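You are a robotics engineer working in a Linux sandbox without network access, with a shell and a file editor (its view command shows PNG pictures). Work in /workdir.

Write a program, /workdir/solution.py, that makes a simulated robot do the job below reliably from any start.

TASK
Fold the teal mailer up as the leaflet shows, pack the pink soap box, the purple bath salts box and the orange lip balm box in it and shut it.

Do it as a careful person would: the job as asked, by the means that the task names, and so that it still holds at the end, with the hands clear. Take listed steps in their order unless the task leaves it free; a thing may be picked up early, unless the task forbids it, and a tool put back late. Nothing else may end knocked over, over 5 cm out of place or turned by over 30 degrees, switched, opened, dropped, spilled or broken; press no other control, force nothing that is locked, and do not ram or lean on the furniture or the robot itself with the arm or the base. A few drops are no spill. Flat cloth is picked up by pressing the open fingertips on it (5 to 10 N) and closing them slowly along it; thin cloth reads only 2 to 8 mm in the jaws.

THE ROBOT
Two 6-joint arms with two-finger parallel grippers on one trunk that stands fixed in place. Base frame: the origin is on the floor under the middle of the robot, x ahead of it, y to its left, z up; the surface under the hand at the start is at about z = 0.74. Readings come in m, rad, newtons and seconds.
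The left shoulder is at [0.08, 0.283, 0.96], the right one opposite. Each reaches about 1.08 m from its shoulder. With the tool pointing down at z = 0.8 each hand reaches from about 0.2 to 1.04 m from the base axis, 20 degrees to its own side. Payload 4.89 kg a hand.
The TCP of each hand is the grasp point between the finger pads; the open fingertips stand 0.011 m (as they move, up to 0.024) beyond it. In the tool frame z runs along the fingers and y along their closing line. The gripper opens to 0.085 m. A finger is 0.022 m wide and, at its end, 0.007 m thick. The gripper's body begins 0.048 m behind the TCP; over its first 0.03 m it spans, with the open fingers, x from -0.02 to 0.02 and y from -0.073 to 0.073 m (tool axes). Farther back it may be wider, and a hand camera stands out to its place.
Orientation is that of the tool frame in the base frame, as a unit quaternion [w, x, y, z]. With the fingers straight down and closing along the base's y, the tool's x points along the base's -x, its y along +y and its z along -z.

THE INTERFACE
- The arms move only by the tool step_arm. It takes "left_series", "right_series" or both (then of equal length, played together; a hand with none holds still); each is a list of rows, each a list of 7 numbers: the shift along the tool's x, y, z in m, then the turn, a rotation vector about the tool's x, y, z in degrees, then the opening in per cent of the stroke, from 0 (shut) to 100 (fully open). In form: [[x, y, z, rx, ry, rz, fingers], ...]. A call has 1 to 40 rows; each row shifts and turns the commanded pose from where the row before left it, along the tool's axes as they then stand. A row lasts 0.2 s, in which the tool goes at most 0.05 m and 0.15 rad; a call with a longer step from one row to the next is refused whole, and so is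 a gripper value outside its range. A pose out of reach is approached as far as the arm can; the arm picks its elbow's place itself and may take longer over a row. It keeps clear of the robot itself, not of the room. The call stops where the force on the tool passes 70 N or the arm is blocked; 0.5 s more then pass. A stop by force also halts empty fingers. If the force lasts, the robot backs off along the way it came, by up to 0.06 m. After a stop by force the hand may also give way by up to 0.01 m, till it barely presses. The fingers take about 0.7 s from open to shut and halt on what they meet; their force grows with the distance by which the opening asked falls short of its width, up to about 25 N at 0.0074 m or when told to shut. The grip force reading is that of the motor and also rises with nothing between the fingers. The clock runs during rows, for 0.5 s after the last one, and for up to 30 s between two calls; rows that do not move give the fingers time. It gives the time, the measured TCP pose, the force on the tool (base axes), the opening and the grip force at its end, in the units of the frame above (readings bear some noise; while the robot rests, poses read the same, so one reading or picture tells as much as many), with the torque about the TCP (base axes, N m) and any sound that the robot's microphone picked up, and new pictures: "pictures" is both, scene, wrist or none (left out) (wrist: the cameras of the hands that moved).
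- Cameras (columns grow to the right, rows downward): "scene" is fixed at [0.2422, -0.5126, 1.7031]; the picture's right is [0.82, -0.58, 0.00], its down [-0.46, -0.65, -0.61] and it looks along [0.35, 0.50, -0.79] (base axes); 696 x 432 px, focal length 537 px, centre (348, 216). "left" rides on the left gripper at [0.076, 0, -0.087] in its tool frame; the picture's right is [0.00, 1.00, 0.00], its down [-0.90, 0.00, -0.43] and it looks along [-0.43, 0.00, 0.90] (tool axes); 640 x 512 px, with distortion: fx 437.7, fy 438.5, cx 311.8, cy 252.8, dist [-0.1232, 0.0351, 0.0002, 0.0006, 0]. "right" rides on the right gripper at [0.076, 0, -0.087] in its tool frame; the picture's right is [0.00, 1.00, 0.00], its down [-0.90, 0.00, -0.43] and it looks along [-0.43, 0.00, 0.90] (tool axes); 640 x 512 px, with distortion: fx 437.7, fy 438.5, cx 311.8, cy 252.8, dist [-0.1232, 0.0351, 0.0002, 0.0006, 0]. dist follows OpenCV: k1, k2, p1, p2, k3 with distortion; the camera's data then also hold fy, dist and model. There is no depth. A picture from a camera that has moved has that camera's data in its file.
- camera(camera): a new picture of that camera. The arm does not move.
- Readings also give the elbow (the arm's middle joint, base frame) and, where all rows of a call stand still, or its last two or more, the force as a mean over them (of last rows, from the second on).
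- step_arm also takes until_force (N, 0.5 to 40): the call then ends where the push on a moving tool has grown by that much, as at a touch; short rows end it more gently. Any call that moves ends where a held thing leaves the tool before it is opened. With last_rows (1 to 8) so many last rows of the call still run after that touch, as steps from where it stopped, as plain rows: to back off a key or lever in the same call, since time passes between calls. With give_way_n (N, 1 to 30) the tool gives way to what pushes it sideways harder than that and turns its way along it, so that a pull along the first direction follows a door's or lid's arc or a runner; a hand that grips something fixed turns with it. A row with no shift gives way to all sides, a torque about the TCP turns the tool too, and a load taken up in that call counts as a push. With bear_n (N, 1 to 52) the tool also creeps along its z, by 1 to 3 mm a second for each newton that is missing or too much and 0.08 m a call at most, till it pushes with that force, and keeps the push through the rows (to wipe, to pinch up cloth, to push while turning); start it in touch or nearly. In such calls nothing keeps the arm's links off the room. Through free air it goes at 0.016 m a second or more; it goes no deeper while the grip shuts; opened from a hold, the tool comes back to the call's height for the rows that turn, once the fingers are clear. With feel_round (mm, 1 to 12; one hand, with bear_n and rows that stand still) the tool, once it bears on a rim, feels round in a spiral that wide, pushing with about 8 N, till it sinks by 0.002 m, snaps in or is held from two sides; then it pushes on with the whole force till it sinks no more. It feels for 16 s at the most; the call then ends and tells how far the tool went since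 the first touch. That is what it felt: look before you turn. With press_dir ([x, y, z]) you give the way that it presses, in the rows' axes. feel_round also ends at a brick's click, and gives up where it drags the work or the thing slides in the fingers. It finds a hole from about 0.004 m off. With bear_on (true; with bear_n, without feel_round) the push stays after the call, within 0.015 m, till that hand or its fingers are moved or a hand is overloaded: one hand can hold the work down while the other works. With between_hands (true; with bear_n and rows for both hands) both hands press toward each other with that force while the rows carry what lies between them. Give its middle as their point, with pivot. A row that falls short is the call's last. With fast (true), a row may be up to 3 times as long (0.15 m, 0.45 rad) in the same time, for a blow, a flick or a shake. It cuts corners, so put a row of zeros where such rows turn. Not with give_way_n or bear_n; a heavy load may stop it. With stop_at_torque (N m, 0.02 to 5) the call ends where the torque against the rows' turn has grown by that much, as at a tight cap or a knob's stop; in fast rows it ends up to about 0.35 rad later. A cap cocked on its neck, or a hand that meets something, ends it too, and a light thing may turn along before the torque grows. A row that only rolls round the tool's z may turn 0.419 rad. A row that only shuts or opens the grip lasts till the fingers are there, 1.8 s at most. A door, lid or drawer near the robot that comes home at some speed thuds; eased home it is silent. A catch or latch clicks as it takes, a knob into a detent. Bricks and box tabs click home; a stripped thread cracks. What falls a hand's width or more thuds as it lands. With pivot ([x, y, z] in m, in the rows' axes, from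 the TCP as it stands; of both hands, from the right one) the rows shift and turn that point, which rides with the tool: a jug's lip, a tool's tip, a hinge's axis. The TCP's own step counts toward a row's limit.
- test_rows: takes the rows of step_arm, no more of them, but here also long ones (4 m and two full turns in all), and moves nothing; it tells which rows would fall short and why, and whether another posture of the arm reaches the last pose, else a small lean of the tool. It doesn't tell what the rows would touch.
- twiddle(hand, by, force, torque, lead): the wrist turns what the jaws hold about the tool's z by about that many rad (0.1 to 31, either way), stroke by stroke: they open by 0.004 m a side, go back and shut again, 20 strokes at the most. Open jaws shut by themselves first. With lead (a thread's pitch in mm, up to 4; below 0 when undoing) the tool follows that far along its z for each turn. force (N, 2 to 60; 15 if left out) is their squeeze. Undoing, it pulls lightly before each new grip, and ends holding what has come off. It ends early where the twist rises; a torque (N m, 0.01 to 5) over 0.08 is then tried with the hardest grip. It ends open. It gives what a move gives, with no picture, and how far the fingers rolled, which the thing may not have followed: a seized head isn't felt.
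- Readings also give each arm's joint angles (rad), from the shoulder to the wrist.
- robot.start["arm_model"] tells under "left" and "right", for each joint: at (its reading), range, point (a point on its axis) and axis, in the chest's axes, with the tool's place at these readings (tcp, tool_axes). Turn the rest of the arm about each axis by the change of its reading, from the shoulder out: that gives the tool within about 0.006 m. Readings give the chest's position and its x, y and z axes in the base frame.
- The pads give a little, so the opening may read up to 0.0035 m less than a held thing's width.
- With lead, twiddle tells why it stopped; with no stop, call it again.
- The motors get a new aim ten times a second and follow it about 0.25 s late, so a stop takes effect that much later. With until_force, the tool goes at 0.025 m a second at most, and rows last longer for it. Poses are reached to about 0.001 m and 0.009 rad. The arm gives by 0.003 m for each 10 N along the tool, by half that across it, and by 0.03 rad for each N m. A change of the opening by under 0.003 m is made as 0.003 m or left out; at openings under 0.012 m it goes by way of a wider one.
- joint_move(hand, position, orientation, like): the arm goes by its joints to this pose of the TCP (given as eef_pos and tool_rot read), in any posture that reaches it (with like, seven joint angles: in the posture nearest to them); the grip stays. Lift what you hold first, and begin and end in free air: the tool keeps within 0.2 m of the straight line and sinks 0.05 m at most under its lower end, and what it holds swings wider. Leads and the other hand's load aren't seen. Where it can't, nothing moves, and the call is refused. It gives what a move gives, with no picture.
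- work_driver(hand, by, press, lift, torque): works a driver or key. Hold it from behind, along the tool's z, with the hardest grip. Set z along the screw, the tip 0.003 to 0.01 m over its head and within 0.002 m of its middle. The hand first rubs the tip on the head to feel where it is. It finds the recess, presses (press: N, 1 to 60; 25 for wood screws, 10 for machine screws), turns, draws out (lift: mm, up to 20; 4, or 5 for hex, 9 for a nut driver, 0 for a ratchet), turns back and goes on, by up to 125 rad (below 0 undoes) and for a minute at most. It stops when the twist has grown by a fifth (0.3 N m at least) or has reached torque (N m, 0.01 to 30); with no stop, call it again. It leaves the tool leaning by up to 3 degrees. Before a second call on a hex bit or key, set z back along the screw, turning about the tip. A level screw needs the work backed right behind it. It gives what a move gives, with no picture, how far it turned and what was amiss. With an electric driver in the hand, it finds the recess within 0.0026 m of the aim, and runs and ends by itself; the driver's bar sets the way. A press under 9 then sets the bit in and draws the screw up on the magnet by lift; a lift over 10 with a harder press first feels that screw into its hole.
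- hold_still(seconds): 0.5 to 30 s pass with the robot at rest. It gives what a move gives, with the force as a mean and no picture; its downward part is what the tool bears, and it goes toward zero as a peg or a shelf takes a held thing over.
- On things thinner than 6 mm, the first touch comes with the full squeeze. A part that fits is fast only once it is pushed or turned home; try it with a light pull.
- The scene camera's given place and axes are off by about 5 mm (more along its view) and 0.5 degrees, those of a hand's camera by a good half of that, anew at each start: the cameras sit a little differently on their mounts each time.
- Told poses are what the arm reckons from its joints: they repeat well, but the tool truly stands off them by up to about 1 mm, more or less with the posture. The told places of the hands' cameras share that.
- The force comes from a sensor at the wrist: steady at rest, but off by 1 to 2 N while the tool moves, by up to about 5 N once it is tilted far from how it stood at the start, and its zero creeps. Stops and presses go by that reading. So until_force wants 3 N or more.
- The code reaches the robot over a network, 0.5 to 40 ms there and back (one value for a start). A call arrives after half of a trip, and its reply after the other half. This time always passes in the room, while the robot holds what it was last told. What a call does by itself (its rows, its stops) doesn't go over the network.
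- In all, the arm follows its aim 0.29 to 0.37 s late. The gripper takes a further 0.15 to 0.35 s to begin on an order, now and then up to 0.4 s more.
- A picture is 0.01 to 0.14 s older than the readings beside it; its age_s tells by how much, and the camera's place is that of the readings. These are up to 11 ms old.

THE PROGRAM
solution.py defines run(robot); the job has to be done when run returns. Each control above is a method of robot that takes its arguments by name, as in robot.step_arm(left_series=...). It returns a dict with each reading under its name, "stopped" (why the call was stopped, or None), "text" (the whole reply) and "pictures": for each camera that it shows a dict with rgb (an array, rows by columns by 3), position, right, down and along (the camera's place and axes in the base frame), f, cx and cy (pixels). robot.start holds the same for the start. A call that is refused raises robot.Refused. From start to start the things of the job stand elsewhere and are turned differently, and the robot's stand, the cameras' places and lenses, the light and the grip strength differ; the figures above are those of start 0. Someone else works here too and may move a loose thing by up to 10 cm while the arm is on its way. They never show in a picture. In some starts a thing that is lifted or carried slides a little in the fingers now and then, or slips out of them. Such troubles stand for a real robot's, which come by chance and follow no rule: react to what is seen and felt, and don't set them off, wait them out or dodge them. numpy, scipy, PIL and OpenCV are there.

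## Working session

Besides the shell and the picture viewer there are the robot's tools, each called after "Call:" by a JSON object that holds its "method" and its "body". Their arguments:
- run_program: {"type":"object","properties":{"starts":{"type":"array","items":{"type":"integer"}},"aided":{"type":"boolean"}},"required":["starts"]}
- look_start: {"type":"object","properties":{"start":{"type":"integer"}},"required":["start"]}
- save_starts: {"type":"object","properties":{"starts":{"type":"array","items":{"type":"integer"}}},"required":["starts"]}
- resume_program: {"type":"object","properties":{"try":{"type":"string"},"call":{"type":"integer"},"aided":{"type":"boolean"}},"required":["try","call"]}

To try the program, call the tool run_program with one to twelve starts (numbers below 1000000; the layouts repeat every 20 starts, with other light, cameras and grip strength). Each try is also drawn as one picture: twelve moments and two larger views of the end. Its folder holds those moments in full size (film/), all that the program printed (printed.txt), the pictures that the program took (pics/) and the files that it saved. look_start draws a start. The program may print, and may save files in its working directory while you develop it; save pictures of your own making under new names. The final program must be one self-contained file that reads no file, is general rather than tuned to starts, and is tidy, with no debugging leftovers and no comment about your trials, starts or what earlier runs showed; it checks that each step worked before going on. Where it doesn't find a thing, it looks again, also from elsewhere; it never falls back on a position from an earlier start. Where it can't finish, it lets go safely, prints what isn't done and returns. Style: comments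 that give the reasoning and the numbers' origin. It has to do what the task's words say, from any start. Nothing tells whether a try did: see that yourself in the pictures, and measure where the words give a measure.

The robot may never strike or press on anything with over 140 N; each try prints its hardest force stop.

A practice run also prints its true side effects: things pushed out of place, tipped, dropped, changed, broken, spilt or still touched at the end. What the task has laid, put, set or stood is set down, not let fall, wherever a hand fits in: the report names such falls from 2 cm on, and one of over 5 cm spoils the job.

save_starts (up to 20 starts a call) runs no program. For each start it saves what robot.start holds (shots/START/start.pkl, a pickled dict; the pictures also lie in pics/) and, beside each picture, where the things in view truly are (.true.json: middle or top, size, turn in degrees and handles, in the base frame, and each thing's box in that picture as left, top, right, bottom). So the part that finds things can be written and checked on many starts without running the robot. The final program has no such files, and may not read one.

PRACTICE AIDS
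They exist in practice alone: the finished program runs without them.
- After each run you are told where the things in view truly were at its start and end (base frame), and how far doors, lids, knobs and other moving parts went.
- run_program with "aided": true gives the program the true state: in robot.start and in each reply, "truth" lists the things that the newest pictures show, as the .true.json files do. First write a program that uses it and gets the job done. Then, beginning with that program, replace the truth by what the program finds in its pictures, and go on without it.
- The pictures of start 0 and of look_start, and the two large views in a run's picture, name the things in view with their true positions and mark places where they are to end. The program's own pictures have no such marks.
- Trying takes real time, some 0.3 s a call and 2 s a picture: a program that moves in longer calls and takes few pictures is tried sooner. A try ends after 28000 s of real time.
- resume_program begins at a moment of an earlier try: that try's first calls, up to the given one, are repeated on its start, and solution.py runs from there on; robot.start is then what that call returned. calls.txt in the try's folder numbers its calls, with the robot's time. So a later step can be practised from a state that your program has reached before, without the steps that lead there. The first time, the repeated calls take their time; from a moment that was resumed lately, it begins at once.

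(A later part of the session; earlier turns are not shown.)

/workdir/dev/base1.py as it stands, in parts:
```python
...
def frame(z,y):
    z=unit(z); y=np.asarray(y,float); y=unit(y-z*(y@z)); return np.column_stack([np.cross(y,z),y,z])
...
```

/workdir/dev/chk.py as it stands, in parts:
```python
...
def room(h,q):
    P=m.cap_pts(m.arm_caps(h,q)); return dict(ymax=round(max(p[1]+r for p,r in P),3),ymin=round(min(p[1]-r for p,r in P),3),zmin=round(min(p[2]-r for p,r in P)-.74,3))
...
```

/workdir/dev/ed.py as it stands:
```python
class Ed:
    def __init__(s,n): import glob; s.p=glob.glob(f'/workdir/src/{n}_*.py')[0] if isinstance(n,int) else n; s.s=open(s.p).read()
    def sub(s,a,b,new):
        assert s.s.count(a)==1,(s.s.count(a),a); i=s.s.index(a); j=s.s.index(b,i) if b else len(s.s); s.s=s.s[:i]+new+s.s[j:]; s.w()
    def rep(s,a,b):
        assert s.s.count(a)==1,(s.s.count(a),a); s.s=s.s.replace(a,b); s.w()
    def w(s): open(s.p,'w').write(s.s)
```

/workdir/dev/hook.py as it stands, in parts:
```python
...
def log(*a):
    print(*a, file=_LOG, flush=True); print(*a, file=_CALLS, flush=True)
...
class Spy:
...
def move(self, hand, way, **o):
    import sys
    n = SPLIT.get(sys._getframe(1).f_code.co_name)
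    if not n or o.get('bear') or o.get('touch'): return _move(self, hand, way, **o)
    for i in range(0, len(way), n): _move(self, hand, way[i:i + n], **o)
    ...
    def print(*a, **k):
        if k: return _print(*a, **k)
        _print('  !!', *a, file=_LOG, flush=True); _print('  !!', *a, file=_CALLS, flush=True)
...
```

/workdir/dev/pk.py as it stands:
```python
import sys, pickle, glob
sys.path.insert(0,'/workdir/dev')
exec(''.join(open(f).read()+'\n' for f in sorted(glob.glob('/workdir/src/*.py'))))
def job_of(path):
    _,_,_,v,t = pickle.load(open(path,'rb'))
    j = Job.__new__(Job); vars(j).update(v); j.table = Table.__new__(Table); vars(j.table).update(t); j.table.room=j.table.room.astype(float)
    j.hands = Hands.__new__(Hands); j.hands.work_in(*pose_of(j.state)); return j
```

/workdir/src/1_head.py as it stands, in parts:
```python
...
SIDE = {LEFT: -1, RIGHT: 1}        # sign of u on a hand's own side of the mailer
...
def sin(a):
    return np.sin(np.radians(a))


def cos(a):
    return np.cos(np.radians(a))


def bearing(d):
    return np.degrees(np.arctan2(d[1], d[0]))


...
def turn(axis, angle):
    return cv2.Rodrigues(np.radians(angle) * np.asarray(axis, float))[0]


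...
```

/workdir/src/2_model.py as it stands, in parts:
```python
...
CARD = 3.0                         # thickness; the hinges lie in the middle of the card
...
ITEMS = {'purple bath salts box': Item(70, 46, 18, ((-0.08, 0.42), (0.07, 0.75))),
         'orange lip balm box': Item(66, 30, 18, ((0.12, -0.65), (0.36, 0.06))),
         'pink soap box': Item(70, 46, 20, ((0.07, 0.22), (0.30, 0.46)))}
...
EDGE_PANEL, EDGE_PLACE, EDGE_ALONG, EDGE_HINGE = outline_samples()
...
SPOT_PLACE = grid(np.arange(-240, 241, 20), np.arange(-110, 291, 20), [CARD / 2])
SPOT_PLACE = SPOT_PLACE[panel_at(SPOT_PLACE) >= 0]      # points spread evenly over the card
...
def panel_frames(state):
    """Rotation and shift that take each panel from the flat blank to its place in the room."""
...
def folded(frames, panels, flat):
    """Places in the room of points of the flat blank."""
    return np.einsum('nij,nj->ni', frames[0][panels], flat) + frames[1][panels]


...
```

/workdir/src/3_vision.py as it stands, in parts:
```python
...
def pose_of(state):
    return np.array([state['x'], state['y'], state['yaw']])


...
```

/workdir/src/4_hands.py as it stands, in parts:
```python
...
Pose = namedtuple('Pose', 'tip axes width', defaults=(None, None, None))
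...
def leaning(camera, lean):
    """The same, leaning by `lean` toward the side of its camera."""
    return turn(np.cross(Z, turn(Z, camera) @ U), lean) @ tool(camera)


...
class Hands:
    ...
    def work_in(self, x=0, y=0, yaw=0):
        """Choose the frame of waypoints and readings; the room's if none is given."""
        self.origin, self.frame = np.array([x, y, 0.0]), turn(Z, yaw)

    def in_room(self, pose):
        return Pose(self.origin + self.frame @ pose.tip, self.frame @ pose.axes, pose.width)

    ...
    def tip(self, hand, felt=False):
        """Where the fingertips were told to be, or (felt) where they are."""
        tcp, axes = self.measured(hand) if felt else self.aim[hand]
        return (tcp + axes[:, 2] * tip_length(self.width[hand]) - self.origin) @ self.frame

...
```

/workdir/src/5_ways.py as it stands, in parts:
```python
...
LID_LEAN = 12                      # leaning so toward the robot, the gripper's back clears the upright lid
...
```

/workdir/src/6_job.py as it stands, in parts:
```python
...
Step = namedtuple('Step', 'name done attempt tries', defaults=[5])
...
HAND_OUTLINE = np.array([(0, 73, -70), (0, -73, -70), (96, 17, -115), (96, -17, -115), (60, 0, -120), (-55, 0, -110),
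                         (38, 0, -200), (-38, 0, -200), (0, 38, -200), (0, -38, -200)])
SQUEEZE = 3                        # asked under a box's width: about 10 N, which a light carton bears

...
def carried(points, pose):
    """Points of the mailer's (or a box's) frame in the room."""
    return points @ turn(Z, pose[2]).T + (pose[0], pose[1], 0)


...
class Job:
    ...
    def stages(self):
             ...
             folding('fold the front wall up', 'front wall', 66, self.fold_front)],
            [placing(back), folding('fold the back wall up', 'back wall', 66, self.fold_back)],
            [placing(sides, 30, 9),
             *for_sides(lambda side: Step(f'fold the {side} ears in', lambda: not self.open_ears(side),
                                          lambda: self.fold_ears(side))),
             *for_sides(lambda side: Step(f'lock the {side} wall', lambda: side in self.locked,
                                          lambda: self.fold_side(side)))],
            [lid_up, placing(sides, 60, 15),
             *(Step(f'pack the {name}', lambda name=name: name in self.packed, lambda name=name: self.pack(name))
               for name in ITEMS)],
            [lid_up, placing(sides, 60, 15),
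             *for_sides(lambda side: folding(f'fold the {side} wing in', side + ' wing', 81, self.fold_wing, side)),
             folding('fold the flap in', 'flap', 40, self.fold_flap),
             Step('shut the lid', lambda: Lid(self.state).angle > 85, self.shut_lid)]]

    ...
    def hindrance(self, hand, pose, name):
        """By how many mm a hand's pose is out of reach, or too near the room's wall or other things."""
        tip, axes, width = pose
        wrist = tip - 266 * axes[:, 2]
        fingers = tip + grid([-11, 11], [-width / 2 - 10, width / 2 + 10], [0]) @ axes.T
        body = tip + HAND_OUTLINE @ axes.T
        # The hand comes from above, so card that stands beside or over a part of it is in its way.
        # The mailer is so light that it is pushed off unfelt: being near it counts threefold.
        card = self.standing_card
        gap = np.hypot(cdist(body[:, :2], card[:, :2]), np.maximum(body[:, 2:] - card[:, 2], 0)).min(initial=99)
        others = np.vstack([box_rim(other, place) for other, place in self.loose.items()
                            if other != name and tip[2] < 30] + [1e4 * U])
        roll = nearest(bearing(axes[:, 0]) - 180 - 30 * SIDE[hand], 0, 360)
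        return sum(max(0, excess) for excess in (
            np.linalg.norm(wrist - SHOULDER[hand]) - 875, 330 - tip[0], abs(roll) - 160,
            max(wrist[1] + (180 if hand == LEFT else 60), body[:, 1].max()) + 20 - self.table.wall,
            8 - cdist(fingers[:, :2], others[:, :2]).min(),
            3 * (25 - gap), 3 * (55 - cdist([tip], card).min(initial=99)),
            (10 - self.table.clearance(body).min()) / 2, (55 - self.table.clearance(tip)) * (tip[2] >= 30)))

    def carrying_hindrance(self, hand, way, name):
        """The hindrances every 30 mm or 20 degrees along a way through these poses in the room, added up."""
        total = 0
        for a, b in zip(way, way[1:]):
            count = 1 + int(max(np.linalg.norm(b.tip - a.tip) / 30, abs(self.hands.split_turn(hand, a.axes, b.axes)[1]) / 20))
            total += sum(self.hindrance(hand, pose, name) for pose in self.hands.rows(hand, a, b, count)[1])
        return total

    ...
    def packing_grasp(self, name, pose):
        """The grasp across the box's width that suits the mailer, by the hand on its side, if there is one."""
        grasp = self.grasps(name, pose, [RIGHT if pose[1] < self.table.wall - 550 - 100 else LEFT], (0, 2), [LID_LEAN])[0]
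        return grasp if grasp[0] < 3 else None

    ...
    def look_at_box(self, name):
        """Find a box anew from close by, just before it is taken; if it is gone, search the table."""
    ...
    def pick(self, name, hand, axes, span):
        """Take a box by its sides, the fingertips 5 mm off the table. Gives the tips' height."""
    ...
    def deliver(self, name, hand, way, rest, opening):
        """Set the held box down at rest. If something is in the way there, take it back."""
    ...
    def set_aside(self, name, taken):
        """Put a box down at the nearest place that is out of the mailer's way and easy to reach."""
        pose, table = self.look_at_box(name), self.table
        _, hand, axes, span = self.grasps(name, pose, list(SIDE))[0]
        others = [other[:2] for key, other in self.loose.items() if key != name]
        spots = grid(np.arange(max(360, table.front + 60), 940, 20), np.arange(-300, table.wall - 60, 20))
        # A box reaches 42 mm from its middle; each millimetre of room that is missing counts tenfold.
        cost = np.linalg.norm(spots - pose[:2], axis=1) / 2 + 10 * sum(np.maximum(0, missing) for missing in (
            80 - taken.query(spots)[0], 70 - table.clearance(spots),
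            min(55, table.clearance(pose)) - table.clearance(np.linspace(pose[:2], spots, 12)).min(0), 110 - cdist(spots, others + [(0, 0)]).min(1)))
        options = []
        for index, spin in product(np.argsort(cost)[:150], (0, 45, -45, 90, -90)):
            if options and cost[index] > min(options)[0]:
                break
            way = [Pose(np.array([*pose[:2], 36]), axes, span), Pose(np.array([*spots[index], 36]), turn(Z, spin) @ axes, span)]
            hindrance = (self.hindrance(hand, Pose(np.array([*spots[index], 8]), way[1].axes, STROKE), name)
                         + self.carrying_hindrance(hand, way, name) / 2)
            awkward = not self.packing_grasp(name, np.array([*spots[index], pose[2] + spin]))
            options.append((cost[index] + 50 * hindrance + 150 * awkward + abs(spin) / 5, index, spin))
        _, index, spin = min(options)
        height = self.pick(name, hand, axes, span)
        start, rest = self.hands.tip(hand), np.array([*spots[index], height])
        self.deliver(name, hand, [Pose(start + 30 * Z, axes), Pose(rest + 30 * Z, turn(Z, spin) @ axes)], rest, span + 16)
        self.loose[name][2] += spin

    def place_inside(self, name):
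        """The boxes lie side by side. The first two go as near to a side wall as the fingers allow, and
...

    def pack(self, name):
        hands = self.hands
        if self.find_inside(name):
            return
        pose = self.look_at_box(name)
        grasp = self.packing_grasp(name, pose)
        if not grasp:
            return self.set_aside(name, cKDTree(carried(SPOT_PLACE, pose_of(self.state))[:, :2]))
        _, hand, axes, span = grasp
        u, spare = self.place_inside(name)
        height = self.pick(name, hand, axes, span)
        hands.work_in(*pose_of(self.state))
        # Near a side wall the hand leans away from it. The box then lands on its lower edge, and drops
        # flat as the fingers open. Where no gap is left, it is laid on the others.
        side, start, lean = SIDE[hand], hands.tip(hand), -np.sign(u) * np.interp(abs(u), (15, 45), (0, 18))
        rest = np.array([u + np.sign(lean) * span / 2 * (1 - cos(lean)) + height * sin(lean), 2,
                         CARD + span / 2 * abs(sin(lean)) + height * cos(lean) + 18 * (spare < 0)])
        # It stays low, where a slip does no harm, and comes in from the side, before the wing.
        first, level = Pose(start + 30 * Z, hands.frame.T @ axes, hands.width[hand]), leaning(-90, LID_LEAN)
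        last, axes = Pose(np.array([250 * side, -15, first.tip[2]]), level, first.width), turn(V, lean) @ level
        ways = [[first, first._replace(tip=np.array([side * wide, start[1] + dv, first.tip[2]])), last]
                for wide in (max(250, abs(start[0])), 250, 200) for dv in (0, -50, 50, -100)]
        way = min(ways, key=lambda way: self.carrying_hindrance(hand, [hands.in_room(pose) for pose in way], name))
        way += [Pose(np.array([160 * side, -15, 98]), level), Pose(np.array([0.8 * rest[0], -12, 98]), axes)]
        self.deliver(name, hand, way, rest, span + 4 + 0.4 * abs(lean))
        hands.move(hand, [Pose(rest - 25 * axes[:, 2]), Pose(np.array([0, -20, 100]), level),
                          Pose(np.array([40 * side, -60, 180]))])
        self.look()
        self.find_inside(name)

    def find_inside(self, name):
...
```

```bash
cd /workdir; python3 - <<'EOF'
exec(open('dev/ed.py').read())
e=Ed(6)
e.rep("""        card = self.standing_card
""","""        card = folded(panel_frames(self.state), EDGE_PANEL, EDGE_PLACE)
        card = card[card[:, 2] > 20]
""")
e.sub("    def pack(self, name):","        hands.move(hand, [Pose(rest - 25", '''    def way_in(self, name, pose, grasp):
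        """The way of a held box to the mailer's side, before the wing, in the mailer's frame; and its
        hindrance. It stays low, where a slip does no harm, and turns the hand where there is room."""
        _, hand, axes, span = grasp
        hands, side, level = self.hands, SIDE[hand], leaning(-90, LID_LEAN)
        hands.work_in(*pose_of(self.state))
        first = Pose((np.array([*pose[:2], LOW]) - hands.origin) @ hands.frame, hands.frame.T @ axes, span)
        options = []
        for wide, dv, turns in product({max(250, side * first.tip[0]), 250, 220, 290}, (0, -50, 50, -100), range(3)):
            places = (side * wide, first.tip[1] + dv), (side * wide, -15), (side * 220, -15)
            way = [first] + [Pose(np.array([*place, LOW]), level if k >= turns else first.axes, span)
                             for k, place in enumerate(places)]
            length = np.linalg.norm(np.diff([pose.tip for pose in way], axis=0), axis=1).sum()
            hindrance = self.carrying_hindrance(hand, [hands.in_room(pose) for pose in way], name)
            options.append((hindrance + length / 50 + turns / 2, hindrance, way))
        _, hindrance, way = min(options, key=lambda option: option[0])
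        return [pose._replace(width=None) for pose in way], hindrance

    def pack(self, name):
        hands = self.hands
        if self.find_inside(name):
            return
        pose = self.look_at_box(name)
        grasp = self.packing_grasp(name, pose)
        way, hindrance = self.way_in(name, pose, grasp) if grasp else (None, np.inf)
        if hindrance > 100:
            return self.set_aside(name, cKDTree(carried(SPOT_PLACE, pose_of(self.state))[:, :2]))
        _, hand, axes, span = grasp
        u, spare = self.place_inside(name)
        height = self.pick(name, hand, axes, span)
        hands.work_in(*pose_of(self.state))
        # Near a side wall the hand leans away from it. The box then lands on its lower edge, and drops
        # flat as the fingers open. Where no gap is left, it is laid on the others.
        side, lean, level = SIDE[hand], -np.sign(u) * np.interp(abs(u), (15, 45), (0, 18)), way[-1].axes
        rest = np.array([u + np.sign(lean) * span / 2 * (1 - cos(lean)) + height * sin(lean), 2,
                         CARD + span / 2 * abs(sin(lean)) + height * cos(lean) + 18 * (spare < 0)])
        axes = turn(V, lean) @ level
        way += [Pose(np.array([160 * side, -15, 98])), Pose(np.array([0.8 * rest[0], -12, 98]), axes)]
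        self.deliver(name, hand, way, rest, span + 4 + 0.4 * abs(lean))
''')
e.rep("""SQUEEZE = 3 ""","""LOW = 36                           # the fingertips carry a box at this height: 30 mm over the table
SQUEEZE = 3 """)
e.rep("Pose(np.array([*pose[:2], 36]), axes, span), Pose(np.array([*spots[index], 36])","Pose(np.array([*pose[:2], LOW]), axes, span), Pose(np.array([*spots[index], LOW])")
EOF
sed -n 1,16p src/6_job.py; grep -n "pack the\|pick \|held" runs/069_start35/log.txt | tail -12
```

```text
# ------------------------------------------------------------------ the job

Step = namedtuple('Step', 'name done attempt tries', defaults=[5])
CLEAR = 265                        # fingertips at this height pass over the upright lid and flap
SHOULDER = {LEFT: np.array([60, 420, 220]), RIGHT: np.array([60, -420, 220])}   # the arms' second joints
GRIP_POINT = np.array([0, 60, CARD])    # the middle of the flat blank's area
SCOOP_ROOM = np.array([(-255, 0, 0), (255, 0, 0), (0, 315, 0)])     # where fingers ride on the table
ORBIT = 18                         # radius of the circles in which the blank is slid while it is turned
# The hand's outermost points, from the fingertips along its axes: knuckles, camera, plug, wrist.
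HAND_OUTLINE = np.array([(0, 73, -70), (0, -73, -70), (96, 17, -115), (96, -17, -115), (60, 0, -120), (-55, 0, -110),
                         (38, 0, -200), (-38, 0, -200), (0, 38, -200), (0, -38, -200)])
LOW = 36                           # the fingertips carry a box at this height: 30 mm over the table
SQUEEZE = 3                        # asked under a box's width: about 10 N, which a light carton bears

INSIDE = 85                        # from the middle to an inner wall

44:== pack the purple bath salts box [270] 579s
46:  pick purple right span 46 cam 166 lean -12 at (658.8 -159.0 166.1)
47:    held w45.4 f11.1
50:== pack the orange lip balm box [285] 612s
53:  pick orange right span 30 cam -138 lean 15 at (578.7 -81.6 42.3)
54:    held w29.4 f10.6
56:== pack the orange lip balm box [302] 638s
58:  pick orange right span 30 cam -138 lean -12 at (600.9 -121.2 41.7)
59:    held w29.4 f10.4
62:== pack the pink soap box [317] 668s
64:  pick pink left span 46 cam -64 lean -12 at (730.9 454.4 115.7)
65:    held w46.1 f18.2
```

```bash
cd /workdir; python3 - <<'EOF'
exec(open('dev/ed.py').read())
e=Ed(6)
e.rep("Pose(np.array([160 * side, -15, 98])), ","Pose(np.array([160 * side, -15, 98]), level), ")
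EOF
cat > dev/pw.py <<'EOF'
exec(open('/workdir/dev/pk.py').read())
import re as R, time
for d in sorted(glob.glob('/workdir/runs/069_*')+glob.glob('/workdir/runs/06[1-5]_*')):
    try: L=open(d+'/log.txt').read().split('\n')
    except: continue
    look=None; stage=''; seen=set()
    for l in L:
        m=R.match(r'\s+look (\d+)',l)
        if m: look=int(m[1])
        if l.startswith('=='): stage=l
        m=R.match(r'\s+pick (\w+) (\w+) span (\d+) cam (\S+) lean (\S+) at \((\S+) (\S+) (\S+)\)',l)
        if m and 'pack' in stage and (m[1],round(float(m[6])/20)) not in seen:
            seen.add((m[1],round(float(m[6])/20)))
            try: j=job_of(f'{d}/{look:03d}_job.pkl')
            except Exception as e: continue
            j.balked=[]; name=[n for n in ITEMS if n.startswith(m[1])][0]; pose=np.array(m.groups()[5:],float); j.loose[name]=pose; t=time.time()
            g=j.packing_grasp(name,pose); uv=((np.array([*pose[:2],0])-j.hands.origin)@j.hands.frame)[:2].round()
            s=''
            if g: way,h=j.way_in(name,pose,g); s=f'cam {bearing(g[2][:,0]):.0f} h {h:.0f} via {way[1].tip[:2].round()} turns {[round(bearing(p.axes[:,0])) for p in way]}'
            print(d[-11:],m[1],uv,'was',m[4],m[5],'|',s,f'{time.time()-t:.0f}s')
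EOF
python3 dev/pw.py
```

```text
061_start10 purple [ 99. 359.] was 147 0 | cam 146 h 0 via [-220.  259.] turns [-125, -125, -125, -90] 0s
061_start10 orange [227. 181.] was -152 0 | cam -152 h 0 via [220.  81.] turns [-60, -60, -90, -90] 0s
061_start10 pink [-306.  328.] was 144 0 |  0s
/061_start6 purple [170. 198.] was -151 0 | cam -152 h 0 via [250.  98.] turns [-66, -90, -90, -90] 0s
/061_start6 orange [288. 176.] was 141 0 | cam 141 h 0 via [250.  76.] turns [-137, -90, -90, -90] 0s
/061_start6 pink [-320.  375.] was -129 -15 | cam -129 h 0 via [-290.  275.] turns [-47, -90, -90, -90] 0s
/061_start6 pink [-302.  345.] was -130 0 | cam -130 h 0 via [-302.  295.] turns [-48, -90, -90, -90] 0s
/061_start6 pink [-281.  198.] was -148 0 | cam -148 h 0 via [-250.   98.] turns [-66, -90, -90, -90] 0s
/065_start0 purple [159. 188.] was -104 -12 | cam -104 h 0 via [220.  88.] turns [-17, -17, -90, -90] 0s
/065_start0 orange [ 63. 354.] was 104 -12 | cam 104 h 0 via [-220.  254.] turns [-168, -168, -90, -90] 0s
/065_start0 pink [-337.  186.] was -161 -12 | cam -161 h 0 via [-250.   86.] turns [-74, -90, -90, -90] 0s
/065_start1 purple [157. 148.] was -119 -12 | cam 61 h 0 via [250. 198.] turns [146, -90, -90, -90] 0s
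/065_start1 orange [ 83. 283.] was 136 -12 | cam 136 h 0 via [-220.  183.] turns [-139, -139, -139, -90] 0s
/065_start1 pink [-447.  208.] was -115 -28 |  0s
065_start11 purple [293.  29.] was -135 15 |  0s
065_start11 purple [251. 125.] was -135 -12 | cam -135 h 0 via [220.  25.] turns [-49, -90, -90, -90] 0s
065_start11 orange [-392.  265.] was -107 -15 |  0s
065_start11 pink [-475.  134.] was 101 28 |  0s
065_start12 purple [182. 155.] was 176 -12 |  0s
065_start12 orange [131. 294.] was 107 0 |  0s
065_start12 orange [ 75. 363.] was -163 -12 | cam -163 h 0 via [-250.  263.] turns [-77, -90, -90, -90] 0s
065_start12 pink [-478.   43.] was 115 28 |  0s
065_start12 pink [-337.   65.] was -66 -12 | cam -66 h 0 via [-220.   15.] turns [21, -90, -90, -90] 0s
/065_start5 purple [291.  93.] was 178 -12 | cam 178 h 0 via [220.  -7.] turns [-96, -90, -90, -90] 0s
/065_start5 orange [185. 117.] was -126 -15 |  0s
/065_start5 orange [291.  89.] was 99 -12 | cam 99 h 0 via [220. -11.] turns [-174, -90, -90, -90] 0s
/065_start5 pink [-335.  235.] was -161 -12 | cam -161 h 0 via [-250.  135.] turns [-75, -90, -90, -90] 0s
/065_start7 purple [161. 232.] was -115 -12 | cam -115 h 0 via [220. 132.] turns [-26, -26, -90, -90] 0s
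/065_start7 orange [253. 167.] was 144 -12 | cam 144 h 0 via [250.  67.] turns [-127, -90, -90, -90] 0s
/065_start7 pink [-323.  184.] was 166 -12 | cam 166 h 0 via [-250.   84.] turns [-104, -90, -90, -90] 0s
/065_start8 purple [142. 135.] was -172 -12 |  0s
/065_start8 orange [274.  56.] was -150 -12 |  0s
/065_start8 pink [-356.  296.] was -160 -28 |  0s
/065_start9 purple [290. 114.] was 96 -12 | cam 96 h 0 via [220.  14.] turns [-178, -90, -90, -90] 0s
/065_start9 orange [246. 219.] was 149 -12 | cam 149 h 0 via [250. 119.] turns [-126, -90, -90, -90] 0s
/065_start9 pink [-398.  310.] was -111 -28 |  0s
/065_start9 pink [-335.  287.] was -66 -12 | cam -66 h 0 via [-250.  187.] turns [19, -90, -90, -90] 0s
069_start22 purple [228. 171.] was 139 -12 | cam 139 h 0 via [250. 171.] turns [-136, -90, -90, -90] 0s
069_start22 orange [133. 103.] was -174 -12 |  0s
069_start23 purple [314.  97.] was 105 -12 | cam 105 h 0 via [220.  -3.] turns [-167, -90, -90, -90] 0s
069_start23 orange [ 269. -102.] was -139 -12 | cam -139 h 0 via [220. -52.] turns [-52, -90, -90, -90] 0s
069_start23 pink [-326.  187.] was -97 -12 | cam -97 h 0 via [-250.   87.] turns [-10, -90, -90, -90] 0s
069_start24 purple [-118.  376.] was 148 -12 | cam 148 h 0 via [-220.  276.] turns [-121, -121, -121, -90] 0s
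069_start24 orange [228. 175.] was 177 -12 | cam 177 h 4 via [250.  75.] turns [-92, -90, -90, -90] 0s
069_start24 pink [-356.  232.] was -170 -12 | cam -170 h 0 via [-250.  132.] turns [-79, -90, -90, -90] 0s
069_start24 pink [-329.  166.] was -171 -12 | cam -171 h 0 via [-250.   66.] turns [-80, -90, -90, -90] 0s
069_start26 purple [287.  96.] was 142 -12 | cam 142 h 0 via [220.  -4.] turns [-131, -90, -90, -90] 0s
069_start26 orange [268. 214.] was 141 -12 | cam 141 h 0 via [250. 114.] turns [-132, -90, -90, -90] 0s
069_start26 pink [-360.  352.] was -129 -12 | cam -129 h 0 via [-360.  352.] turns [-41, -41, -41, -90] 0s
069_start30 purple [-287.  432.] was -169 -12 | cam -169 h 0 via [-250.  332.] turns [-82, -90, -90, -90] 0s
069_start30 orange [228. 176.] was -159 -12 | cam -159 h 0 via [250.  76.] turns [-72, -90, -90, -90] 0s
069_start30 pink [-366.  356.] was -81 -12 | cam -81 h 0 via [-250.  256.] turns [7, -90, -90, -90] 0s
069_start33 purple [159. 167.] was -115 -12 | cam -115 h 0 via [220. 117.] turns [-23, -23, -90, -90] 0s
069_start33 orange [ 32. 363.] was 170 -12 | cam 170 h 35 via [-250.  263.] turns [-99, -90, -90, -90] 0s
069_start33 pink [-381.  249.] was 134 15 |  0s
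069_start34 purple [124. 162.] was 52 -12 | cam 52 h 494 via [290. 112.] turns [136, 136, -90, -90] 0s
069_start34 purple [76. 92.] was -91 15 |  0s
069_start35 purple [241. 208.] was 166 -12 | cam 166 h 0 via [250. 108.] turns [-106, -90, -90, -90] 0s
069_start35 orange [160. 131.] was -138 15 |  0s
069_start35 orange [201. 151.] was -138 -12 | cam -138 h 0 via [220. 101.] turns [-51, -51, -90, -90] 0s
069_start35 pink [-370.  303.] was -64 -12 | cam -64 h 0 via [-250.  203.] turns [24, -90, -90, -90] 0s
069_start36 purple [144. 245.] was -103 -12 | cam -103 h 0 via [220. 145.] turns [-18, -18, -90, -90] 0s
069_start36 orange [233. 162.] was 119 -12 | cam 120 h 0 via [250. 162.] turns [-156, -90, -90, -90] 0s
069_start36 pink [-492.   69.] was -130 -28 |  0s
069_start36 pink [-408.   70.] was -86 -12 | cam -86 h 0 via [-220.  -30.] turns [0, -90, -90, -90] 0s
069_start37 purple [ 24. 371.] was 115 -12 | cam 115 h 0 via [-220.  271.] turns [-155, -155, -155, -90] 0s
069_start37 orange [225. 145.] was -178 0 | cam 92 h 19 via [250. 145.] turns [-178, -90, -90, -90] 0s
069_start37 orange [226. 132.] was 92 -12 | cam 92 h 27 via [250. 182.] turns [-177, -90, -90, -90] 0s
069_start37 orange [241.  72.] was -73 -12 | cam -74 h 0 via [220. 122.] turns [17, 17, -90, -90] 0s
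069_start37 pink [-414.  182.] was 154 28 |  0s
069_start38 purple [160. 138.] was 102 -12 | cam -78 h 0 via [220.  38.] turns [4, -90, -90, -90] 0s
069_start38 orange [271. 190.] was 128 -12 | cam 128 h 0 via [250.  90.] turns [-150, -90, -90, -90] 0s
069_start38 orange [262.  98.] was 155 -12 | cam 155 h 0 via [220.  -2.] turns [-123, -90, -90, -90] 0s
069_start38 pink [-284.  404.] was -166 -15 |  0s
069_start38 pink [-296.  378.] was -76 -12 | cam -76 h 0 via [-250.  278.] turns [6, -90, -90, -90] 0s
069_start39 purple [ 52. 372.] was 95 -12 | cam 95 h 0 via [-220.  272.] turns [-177, -177, -90, -90] 0s
069_start39 orange [252. 199.] was 138 -12 | cam 138 h 0 via [250.  99.] turns [-134, -90, -90, -90] 0s
069_start39 pink [-358.  227.] was -102 -12 | cam -102 h 0 via [-250.  127.] turns [-14, -90, -90, -90] 0s
```

```bash
cd /workdir; python3 - <<'EOF'
exec(open('dev/ed.py').read())
e=Ed(6)
e.rep("""        way, hindrance = self.way_in(name, pose, grasp) if grasp else (None, np.inf)
        if hindrance > 100:
""","""        if not grasp:
""")
e.rep("""        _, hand, axes, span = grasp
        u, spare = self.place_inside(name)
        height = self.pick(name, hand, axes, span)
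        hands.work_in(*pose_of(self.state))
""","""        _, hand, axes, span = grasp
        u, spare = self.place_inside(name)
        height = self.pick(name, hand, axes, span)
        hands.work_in(*pose_of(self.state))
        way = self.way_in(name, hand, Pose(hands.tip(hand) * (1, 1, 0) + LOW * Z, hands.frame.T @ axes, hands.width[hand]))
""")
e.sub("    def way_in(self","    def pack(self",'''    def way_in(self, name, hand, first):
        """The way of a held box from its first pose round the wing to the mailer's side. It stays low,
        where a slip does no harm, and turns the hand where there is room for that."""
        side, level, options = SIDE[hand], leaning(-90, LID_LEAN), []
        for wide, dv, turns in product({max(250, side * first.tip[0]), 250, 220, 290}, (0, -50, 50, -100), range(3)):
            places = (side * wide, first.tip[1] + dv), (side * wide, -15), (side * 220, -15)
            way = [first] + [Pose(np.array([*place, LOW]), level if k >= turns else first.axes, first.width)
                             for k, place in enumerate(places)]
            length = np.linalg.norm(np.diff([pose.tip for pose in way], axis=0), axis=1).sum()
            hindrance = self.carrying_hindrance(hand, [self.hands.in_room(pose) for pose in way], name)
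            options.append((hindrance + length / 50 + turns / 2, way))
        return min(options, key=lambda option: option[0])[1]

''')
EOF
cat > /tmp/t.py <<'EOF'
exec(open('/workdir/dev/pk.py').read())
import re as R, builtins
_sum=builtins.sum
for d,w in (('065_start8','orange'),('065_start8','purple'),('065_start12','purple'),('061_start10','pink')):
    d='/workdir/runs/'+d; stage=''
    for l in open(d+'/log.txt'):
        m=R.match(r'\s+look (\d+)',l)
        if m: look=int(m[1])
        if l.startswith('=='): stage=l
        m=R.match(r'\s+pick (\w+) (\w+) span (\d+) cam (\S+) lean (\S+) at \((\S+) (\S+) (\S+)\)',l)
        if m and 'pack' in stage and m[1]==w:
            j=job_of(f'{d}/{look:03d}_job.pkl'); j.balked=[]; name=[n for n in ITEMS if n.startswith(m[1])][0]; pose=np.array(m.groups()[5:],float); j.loose[name]=pose
            def sum(g):
                v=list(g); print('   ',np.round(v,1)); return _sum(v)
            print(d,l.strip(),{k:round(v) for k,v in j.state.items() if k in('x','y','yaw','lid','flap','back wall','right wing')}); j.packing_grasp(name,pose); del sum; break
EOF
python3 /tmp/t.py
```

```text
/workdir/runs/065_start8 pick orange right span 30 cam -150 lean -12 at (535.1 -237.9 30.4) {'x': 452, 'y': 30, 'yaw': -84, 'back wall': 90, 'lid': 6, 'flap': 16, 'right wing': 0}
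    [ 0.   0.  19.6  0.   0.   0.   0.   0.   0. ]
    []
    [ 0.  0.  0.  0.  0.  0.  0. 10.  0.]
    []
/workdir/runs/065_start8 pick purple right span 46 cam -172 lean -12 at (599.0 -100.0 8.3) {'x': 452, 'y': 30, 'yaw': -85, 'back wall': 90, 'lid': 4, 'flap': 17, 'right wing': 0}
    [ 0.   0.   0.   0.   0.   0.   0.  32.5  0. ]
    []
    [ 0.   0.   0.   0.   0.  48.3  0.   0.   0. ]
    []
/workdir/runs/065_start12 pick purple right span 46 cam 176 lean -12 at (621.2 -140.6 175.6) {'x': 454, 'y': 30, 'yaw': -86, 'back wall': 89, 'lid': 1, 'flap': 15, 'right wing': 0}
    [ 0.   0.   0.   0.   0.  14.1  0.   0.   0. ]
    []
    [ 0.  0.  0.  0.  0.  0.  0. 10.  0.]
    []
/workdir/runs/061_start10 pick pink left span 46 cam 144 lean 0 at (781.6 418.6 144.3) {'x': 470, 'y': 96, 'yaw': -87, 'back wall': 90, 'lid': 0, 'flap': 14, 'right wing': 0}
    [ 0.   0.   0.  15.9  0.   0.   0.   0.   0. ]
    []
    [ 0.   0.  14.3  0.   0.   0.   0.   0.   0. ]
    []
```

```bash
cd /workdir; python3 - <<'EOF'
exec(open('dev/ed.py').read())
e=Ed(6)
e.rep("""*(Step(f'pack the {name}', lambda name=name: name in self.packed, lambda name=name: self.pack(name))
""","""*(Step(f'pack the {name}', lambda name=name: name in self.packed, lambda name=name: self.pack(name), 8)
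""")
EOF
dev/mk; time dev/mockall
```

```text
0   ARMS 68 fold the back wall up  0.009
1   ARMS 57 fold the back wall up  0.009
2   ARMS 57 fold the back wall up  0.009
3   ARMS 68 fold the back wall up  0.009
4   ARMS 59 fold the back wall up  0.008
5   ARMS 57 fold the back wall up  0.009
6   ARMS 65 fold the back wall up  0.012
7   ARMS 57 fold the back wall up  0.009
8   ARMS 57 fold the back wall up  0.009
9   ARMS 65 fold the back wall up  0.012
10   ARMS 69 fold the back wall up  0.009
11   ARMS 77 fold the back wall up  0.012
12   ARMS 57 fold the back wall up  0.009
13   ARMS 68 fold the back wall up  0.009
14   ARMS 65 fold the back wall up  0.005
15   ARMS 57 fold the back wall up  0.009
16   ARMS 65 fold the back wall up  0.005
17   ARMS 57 fold the back wall up  0.009
18   ARMS 65 fold the back wall up  0.005
19   ARMS 57 fold the back wall up  0.009
0:840s/25 1:796s/27 2:819s/21 3:843s/12 4:853s/19 5:837s/25 6:833s/31 7:809s/22 8:851s/17 9:866s/9 10:828s/27 11:905s/27 12:819s/27 13:864s/3 14:882s/30 15:858s/12 16:859s/34 17:842s/17 18:840s/20 19:817s/15
real	2m39.714s
user	5m7.255s
sys	0m0.276s
```

```bash
cd /workdir
dev/mk final; wc solution.py; cat src/1_head.py; sed -n 1,55p src/2_model.py; sed -n '100,$p' src/2_model.py
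```

```text
 1684 12390 96156 solution.py
"""Fold the teal mailer, pack the three small boxes in it and shut it.

The mailer is modelled as a tree of flat panels on hinges. After every step both hand cameras
look at it, the model is fitted to the pictures, and the step is repeated unless its hinge
stands as it should. One hand always holds the light mailer while the other one folds.

Lengths are in mm and angles in degrees. The room frame is the base frame with z = 0 on the
table. The mailer's frame has its origin under the middle of the floor panel, u to the mailer's
right and v toward the lid.
"""
import re
from collections import Counter, namedtuple
from itertools import product

import cv2
import numpy as np
from scipy.spatial import cKDTree
from scipy.spatial.distance import cdist
from scipy.spatial.transform import Rotation

TABLE = 740.0                      # height of the table top in the base frame
LEFT, RIGHT = 'left', 'right'
SIDE = {LEFT: -1, RIGHT: 1}        # sign of u on a hand's own side of the mailer
OTHER = {LEFT: RIGHT, RIGHT: LEFT}
U, V, Z = np.eye(3)


class Blocked(Exception):
    """A move ended early: something was in the way, or the pose was out of reach."""


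class GiveUp(Exception):
    """A step did not work in several attempts."""


# ------------------------------------------------------------------ small geometry

def sin(a):
    return np.sin(np.radians(a))


def cos(a):
    return np.cos(np.radians(a))


def bearing(d):
    return np.degrees(np.arctan2(d[1], d[0]))


def nearest(a, b, period):
    """The angle a, shifted by whole periods to lie closest to b."""
    return b + (a - b + period / 2) % period - period / 2


def unit(v):
    return v / np.maximum(np.linalg.norm(v, axis=-1, keepdims=True), 1e-9)


def turn(axis, angle):
    return cv2.Rodrigues(np.radians(angle) * np.asarray(axis, float))[0]


def steps(a, b, size):
    """Values from a (left out) to b, no further apart than size."""
    return np.linspace(a, b, int(np.ceil(abs(b - a) / size)) + 1)[1:]


def grid(*axes):
    return np.stack(np.meshgrid(*axes, indexing='ij'), -1).reshape(-1, len(axes))


# ------------------------------------------------------------------ the mailer and the boxes
# All sizes were measured in rectified hand-camera pictures of the flat blank and of the boxes.

CARD = 3.0                         # thickness; the hinges lie in the middle of the card
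Panel = namedtuple('Panel', 'parent hinge outward outline')
Item = namedtuple('Item', 'length width height tint')

# tint: least and greatest [log(red/green), log(blue/green)] of a box's main colour, less the wood's
ITEMS = {'purple bath salts box': Item(70, 46, 18, ((-0.08, 0.42), (0.07, 0.75))),
         'orange lip balm box': Item(66, 30, 18, ((0.12, -0.65), (0.36, 0.06))),
         'pink soap box': Item(70, 46, 20, ((0.07, 0.22), (0.30, 0.46)))}


def make_panels():
    """The panels of the flat blank, parents first; outlines run anticlockwise."""
    def both(half):
        return half + [(-u, v) for u, v in half[::-1]]

    panels = {
        'floor': Panel(None, None, None, both([(93.3, -56.5), (93.3, 56.5)])),
        'front wall': Panel('floor', 56.5, -V, both([(4, -111), (11, -121.5), (90, -121.5), (90, -56.5)])),
        'back wall': Panel('floor', 56.5, V, both([(90, 56.5), (90, 121.5)])),
        'lid': Panel('back wall', 121.5, V, both([(82, 121.5), (82, 231)])),
        'flap': Panel('lid', 231, V, both([(77.5, 231), (77.5, 268), (75.8, 276.4), (71, 283.5),
                                           (64, 288.3), (55.5, 290)]))}
    ear = [(90, 60), (139, 60), (142.5, 64), (142.5, 103.7), (117, 118), (90, 119.5)]
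    wing = [(82, 124), (92, 125.5), (102, 130), (112, 138), (124, 151), (138, 171), (138, 204.6), (82, 224.5)]
    for side, s in SIDE.items():
        for name, parent, outline in (
                ('outer wall', 'floor', [(93.3, -58), (158.3, -58), (158.3, 58), (93.3, 58)]),
                ('wall top', side + ' outer wall', [(158.3, -54), (165.2, -54), (165.2, 54), (158.3, 54)]),
                ('inner wall', side + ' wall top', [(165.2, -54), (228.7, -51), (228.7, 51), (165.2, 54)]),
                ('back ear', 'back wall', ear),
                ('front ear', 'front wall', [(u, -v) for u, v in ear[::-1]]),
                ('wing', 'lid', wing)):
            panels[f'{side} {name}'] = Panel(parent, min(u for u, _ in outline), s * U,
                                             [(s * u, v) for u, v in outline[::s]])
    return panels


PANELS = make_panels()
NAMES = list(PANELS)
HINGES = NAMES[1:]
SIDE_PANELS = ('outer wall', 'wall top', 'inner wall', 'back ear', 'front ear')   # what a locked wall holds
MAP_ORIGIN = np.array([250, 140])  # where the mailer's origin lies in PANEL_MAP
PANEL_MAP = np.full((450, 500), -1, np.int16)   # the flat blank at 1 mm a cell: index of the panel
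for _index, _panel in enumerate(PANELS.values()):
    cv2.fillPoly(PANEL_MAP, [np.int32((_panel.outline + MAP_ORIGIN) * 8)], _index, shift=3)


def panel_at(flat):
    column, row = np.rint(np.clip(flat[..., :2] + MAP_ORIGIN, 0, (499, 449))).astype(int).T
    return PANEL_MAP[row, column].T


    way = (points - eye) @ turns
    share = (CARD / 2 - start[..., 2]) / np.where(np.abs(way[..., 2]) < 1e-6, 1e-6, way[..., 2])
    index = np.arange(len(NAMES))[:, None]
    hit = panel_at(start + share[..., None] * way) == index
    return (hit & (share > 0) & (share < 1) & (index != own)).any(0)
```

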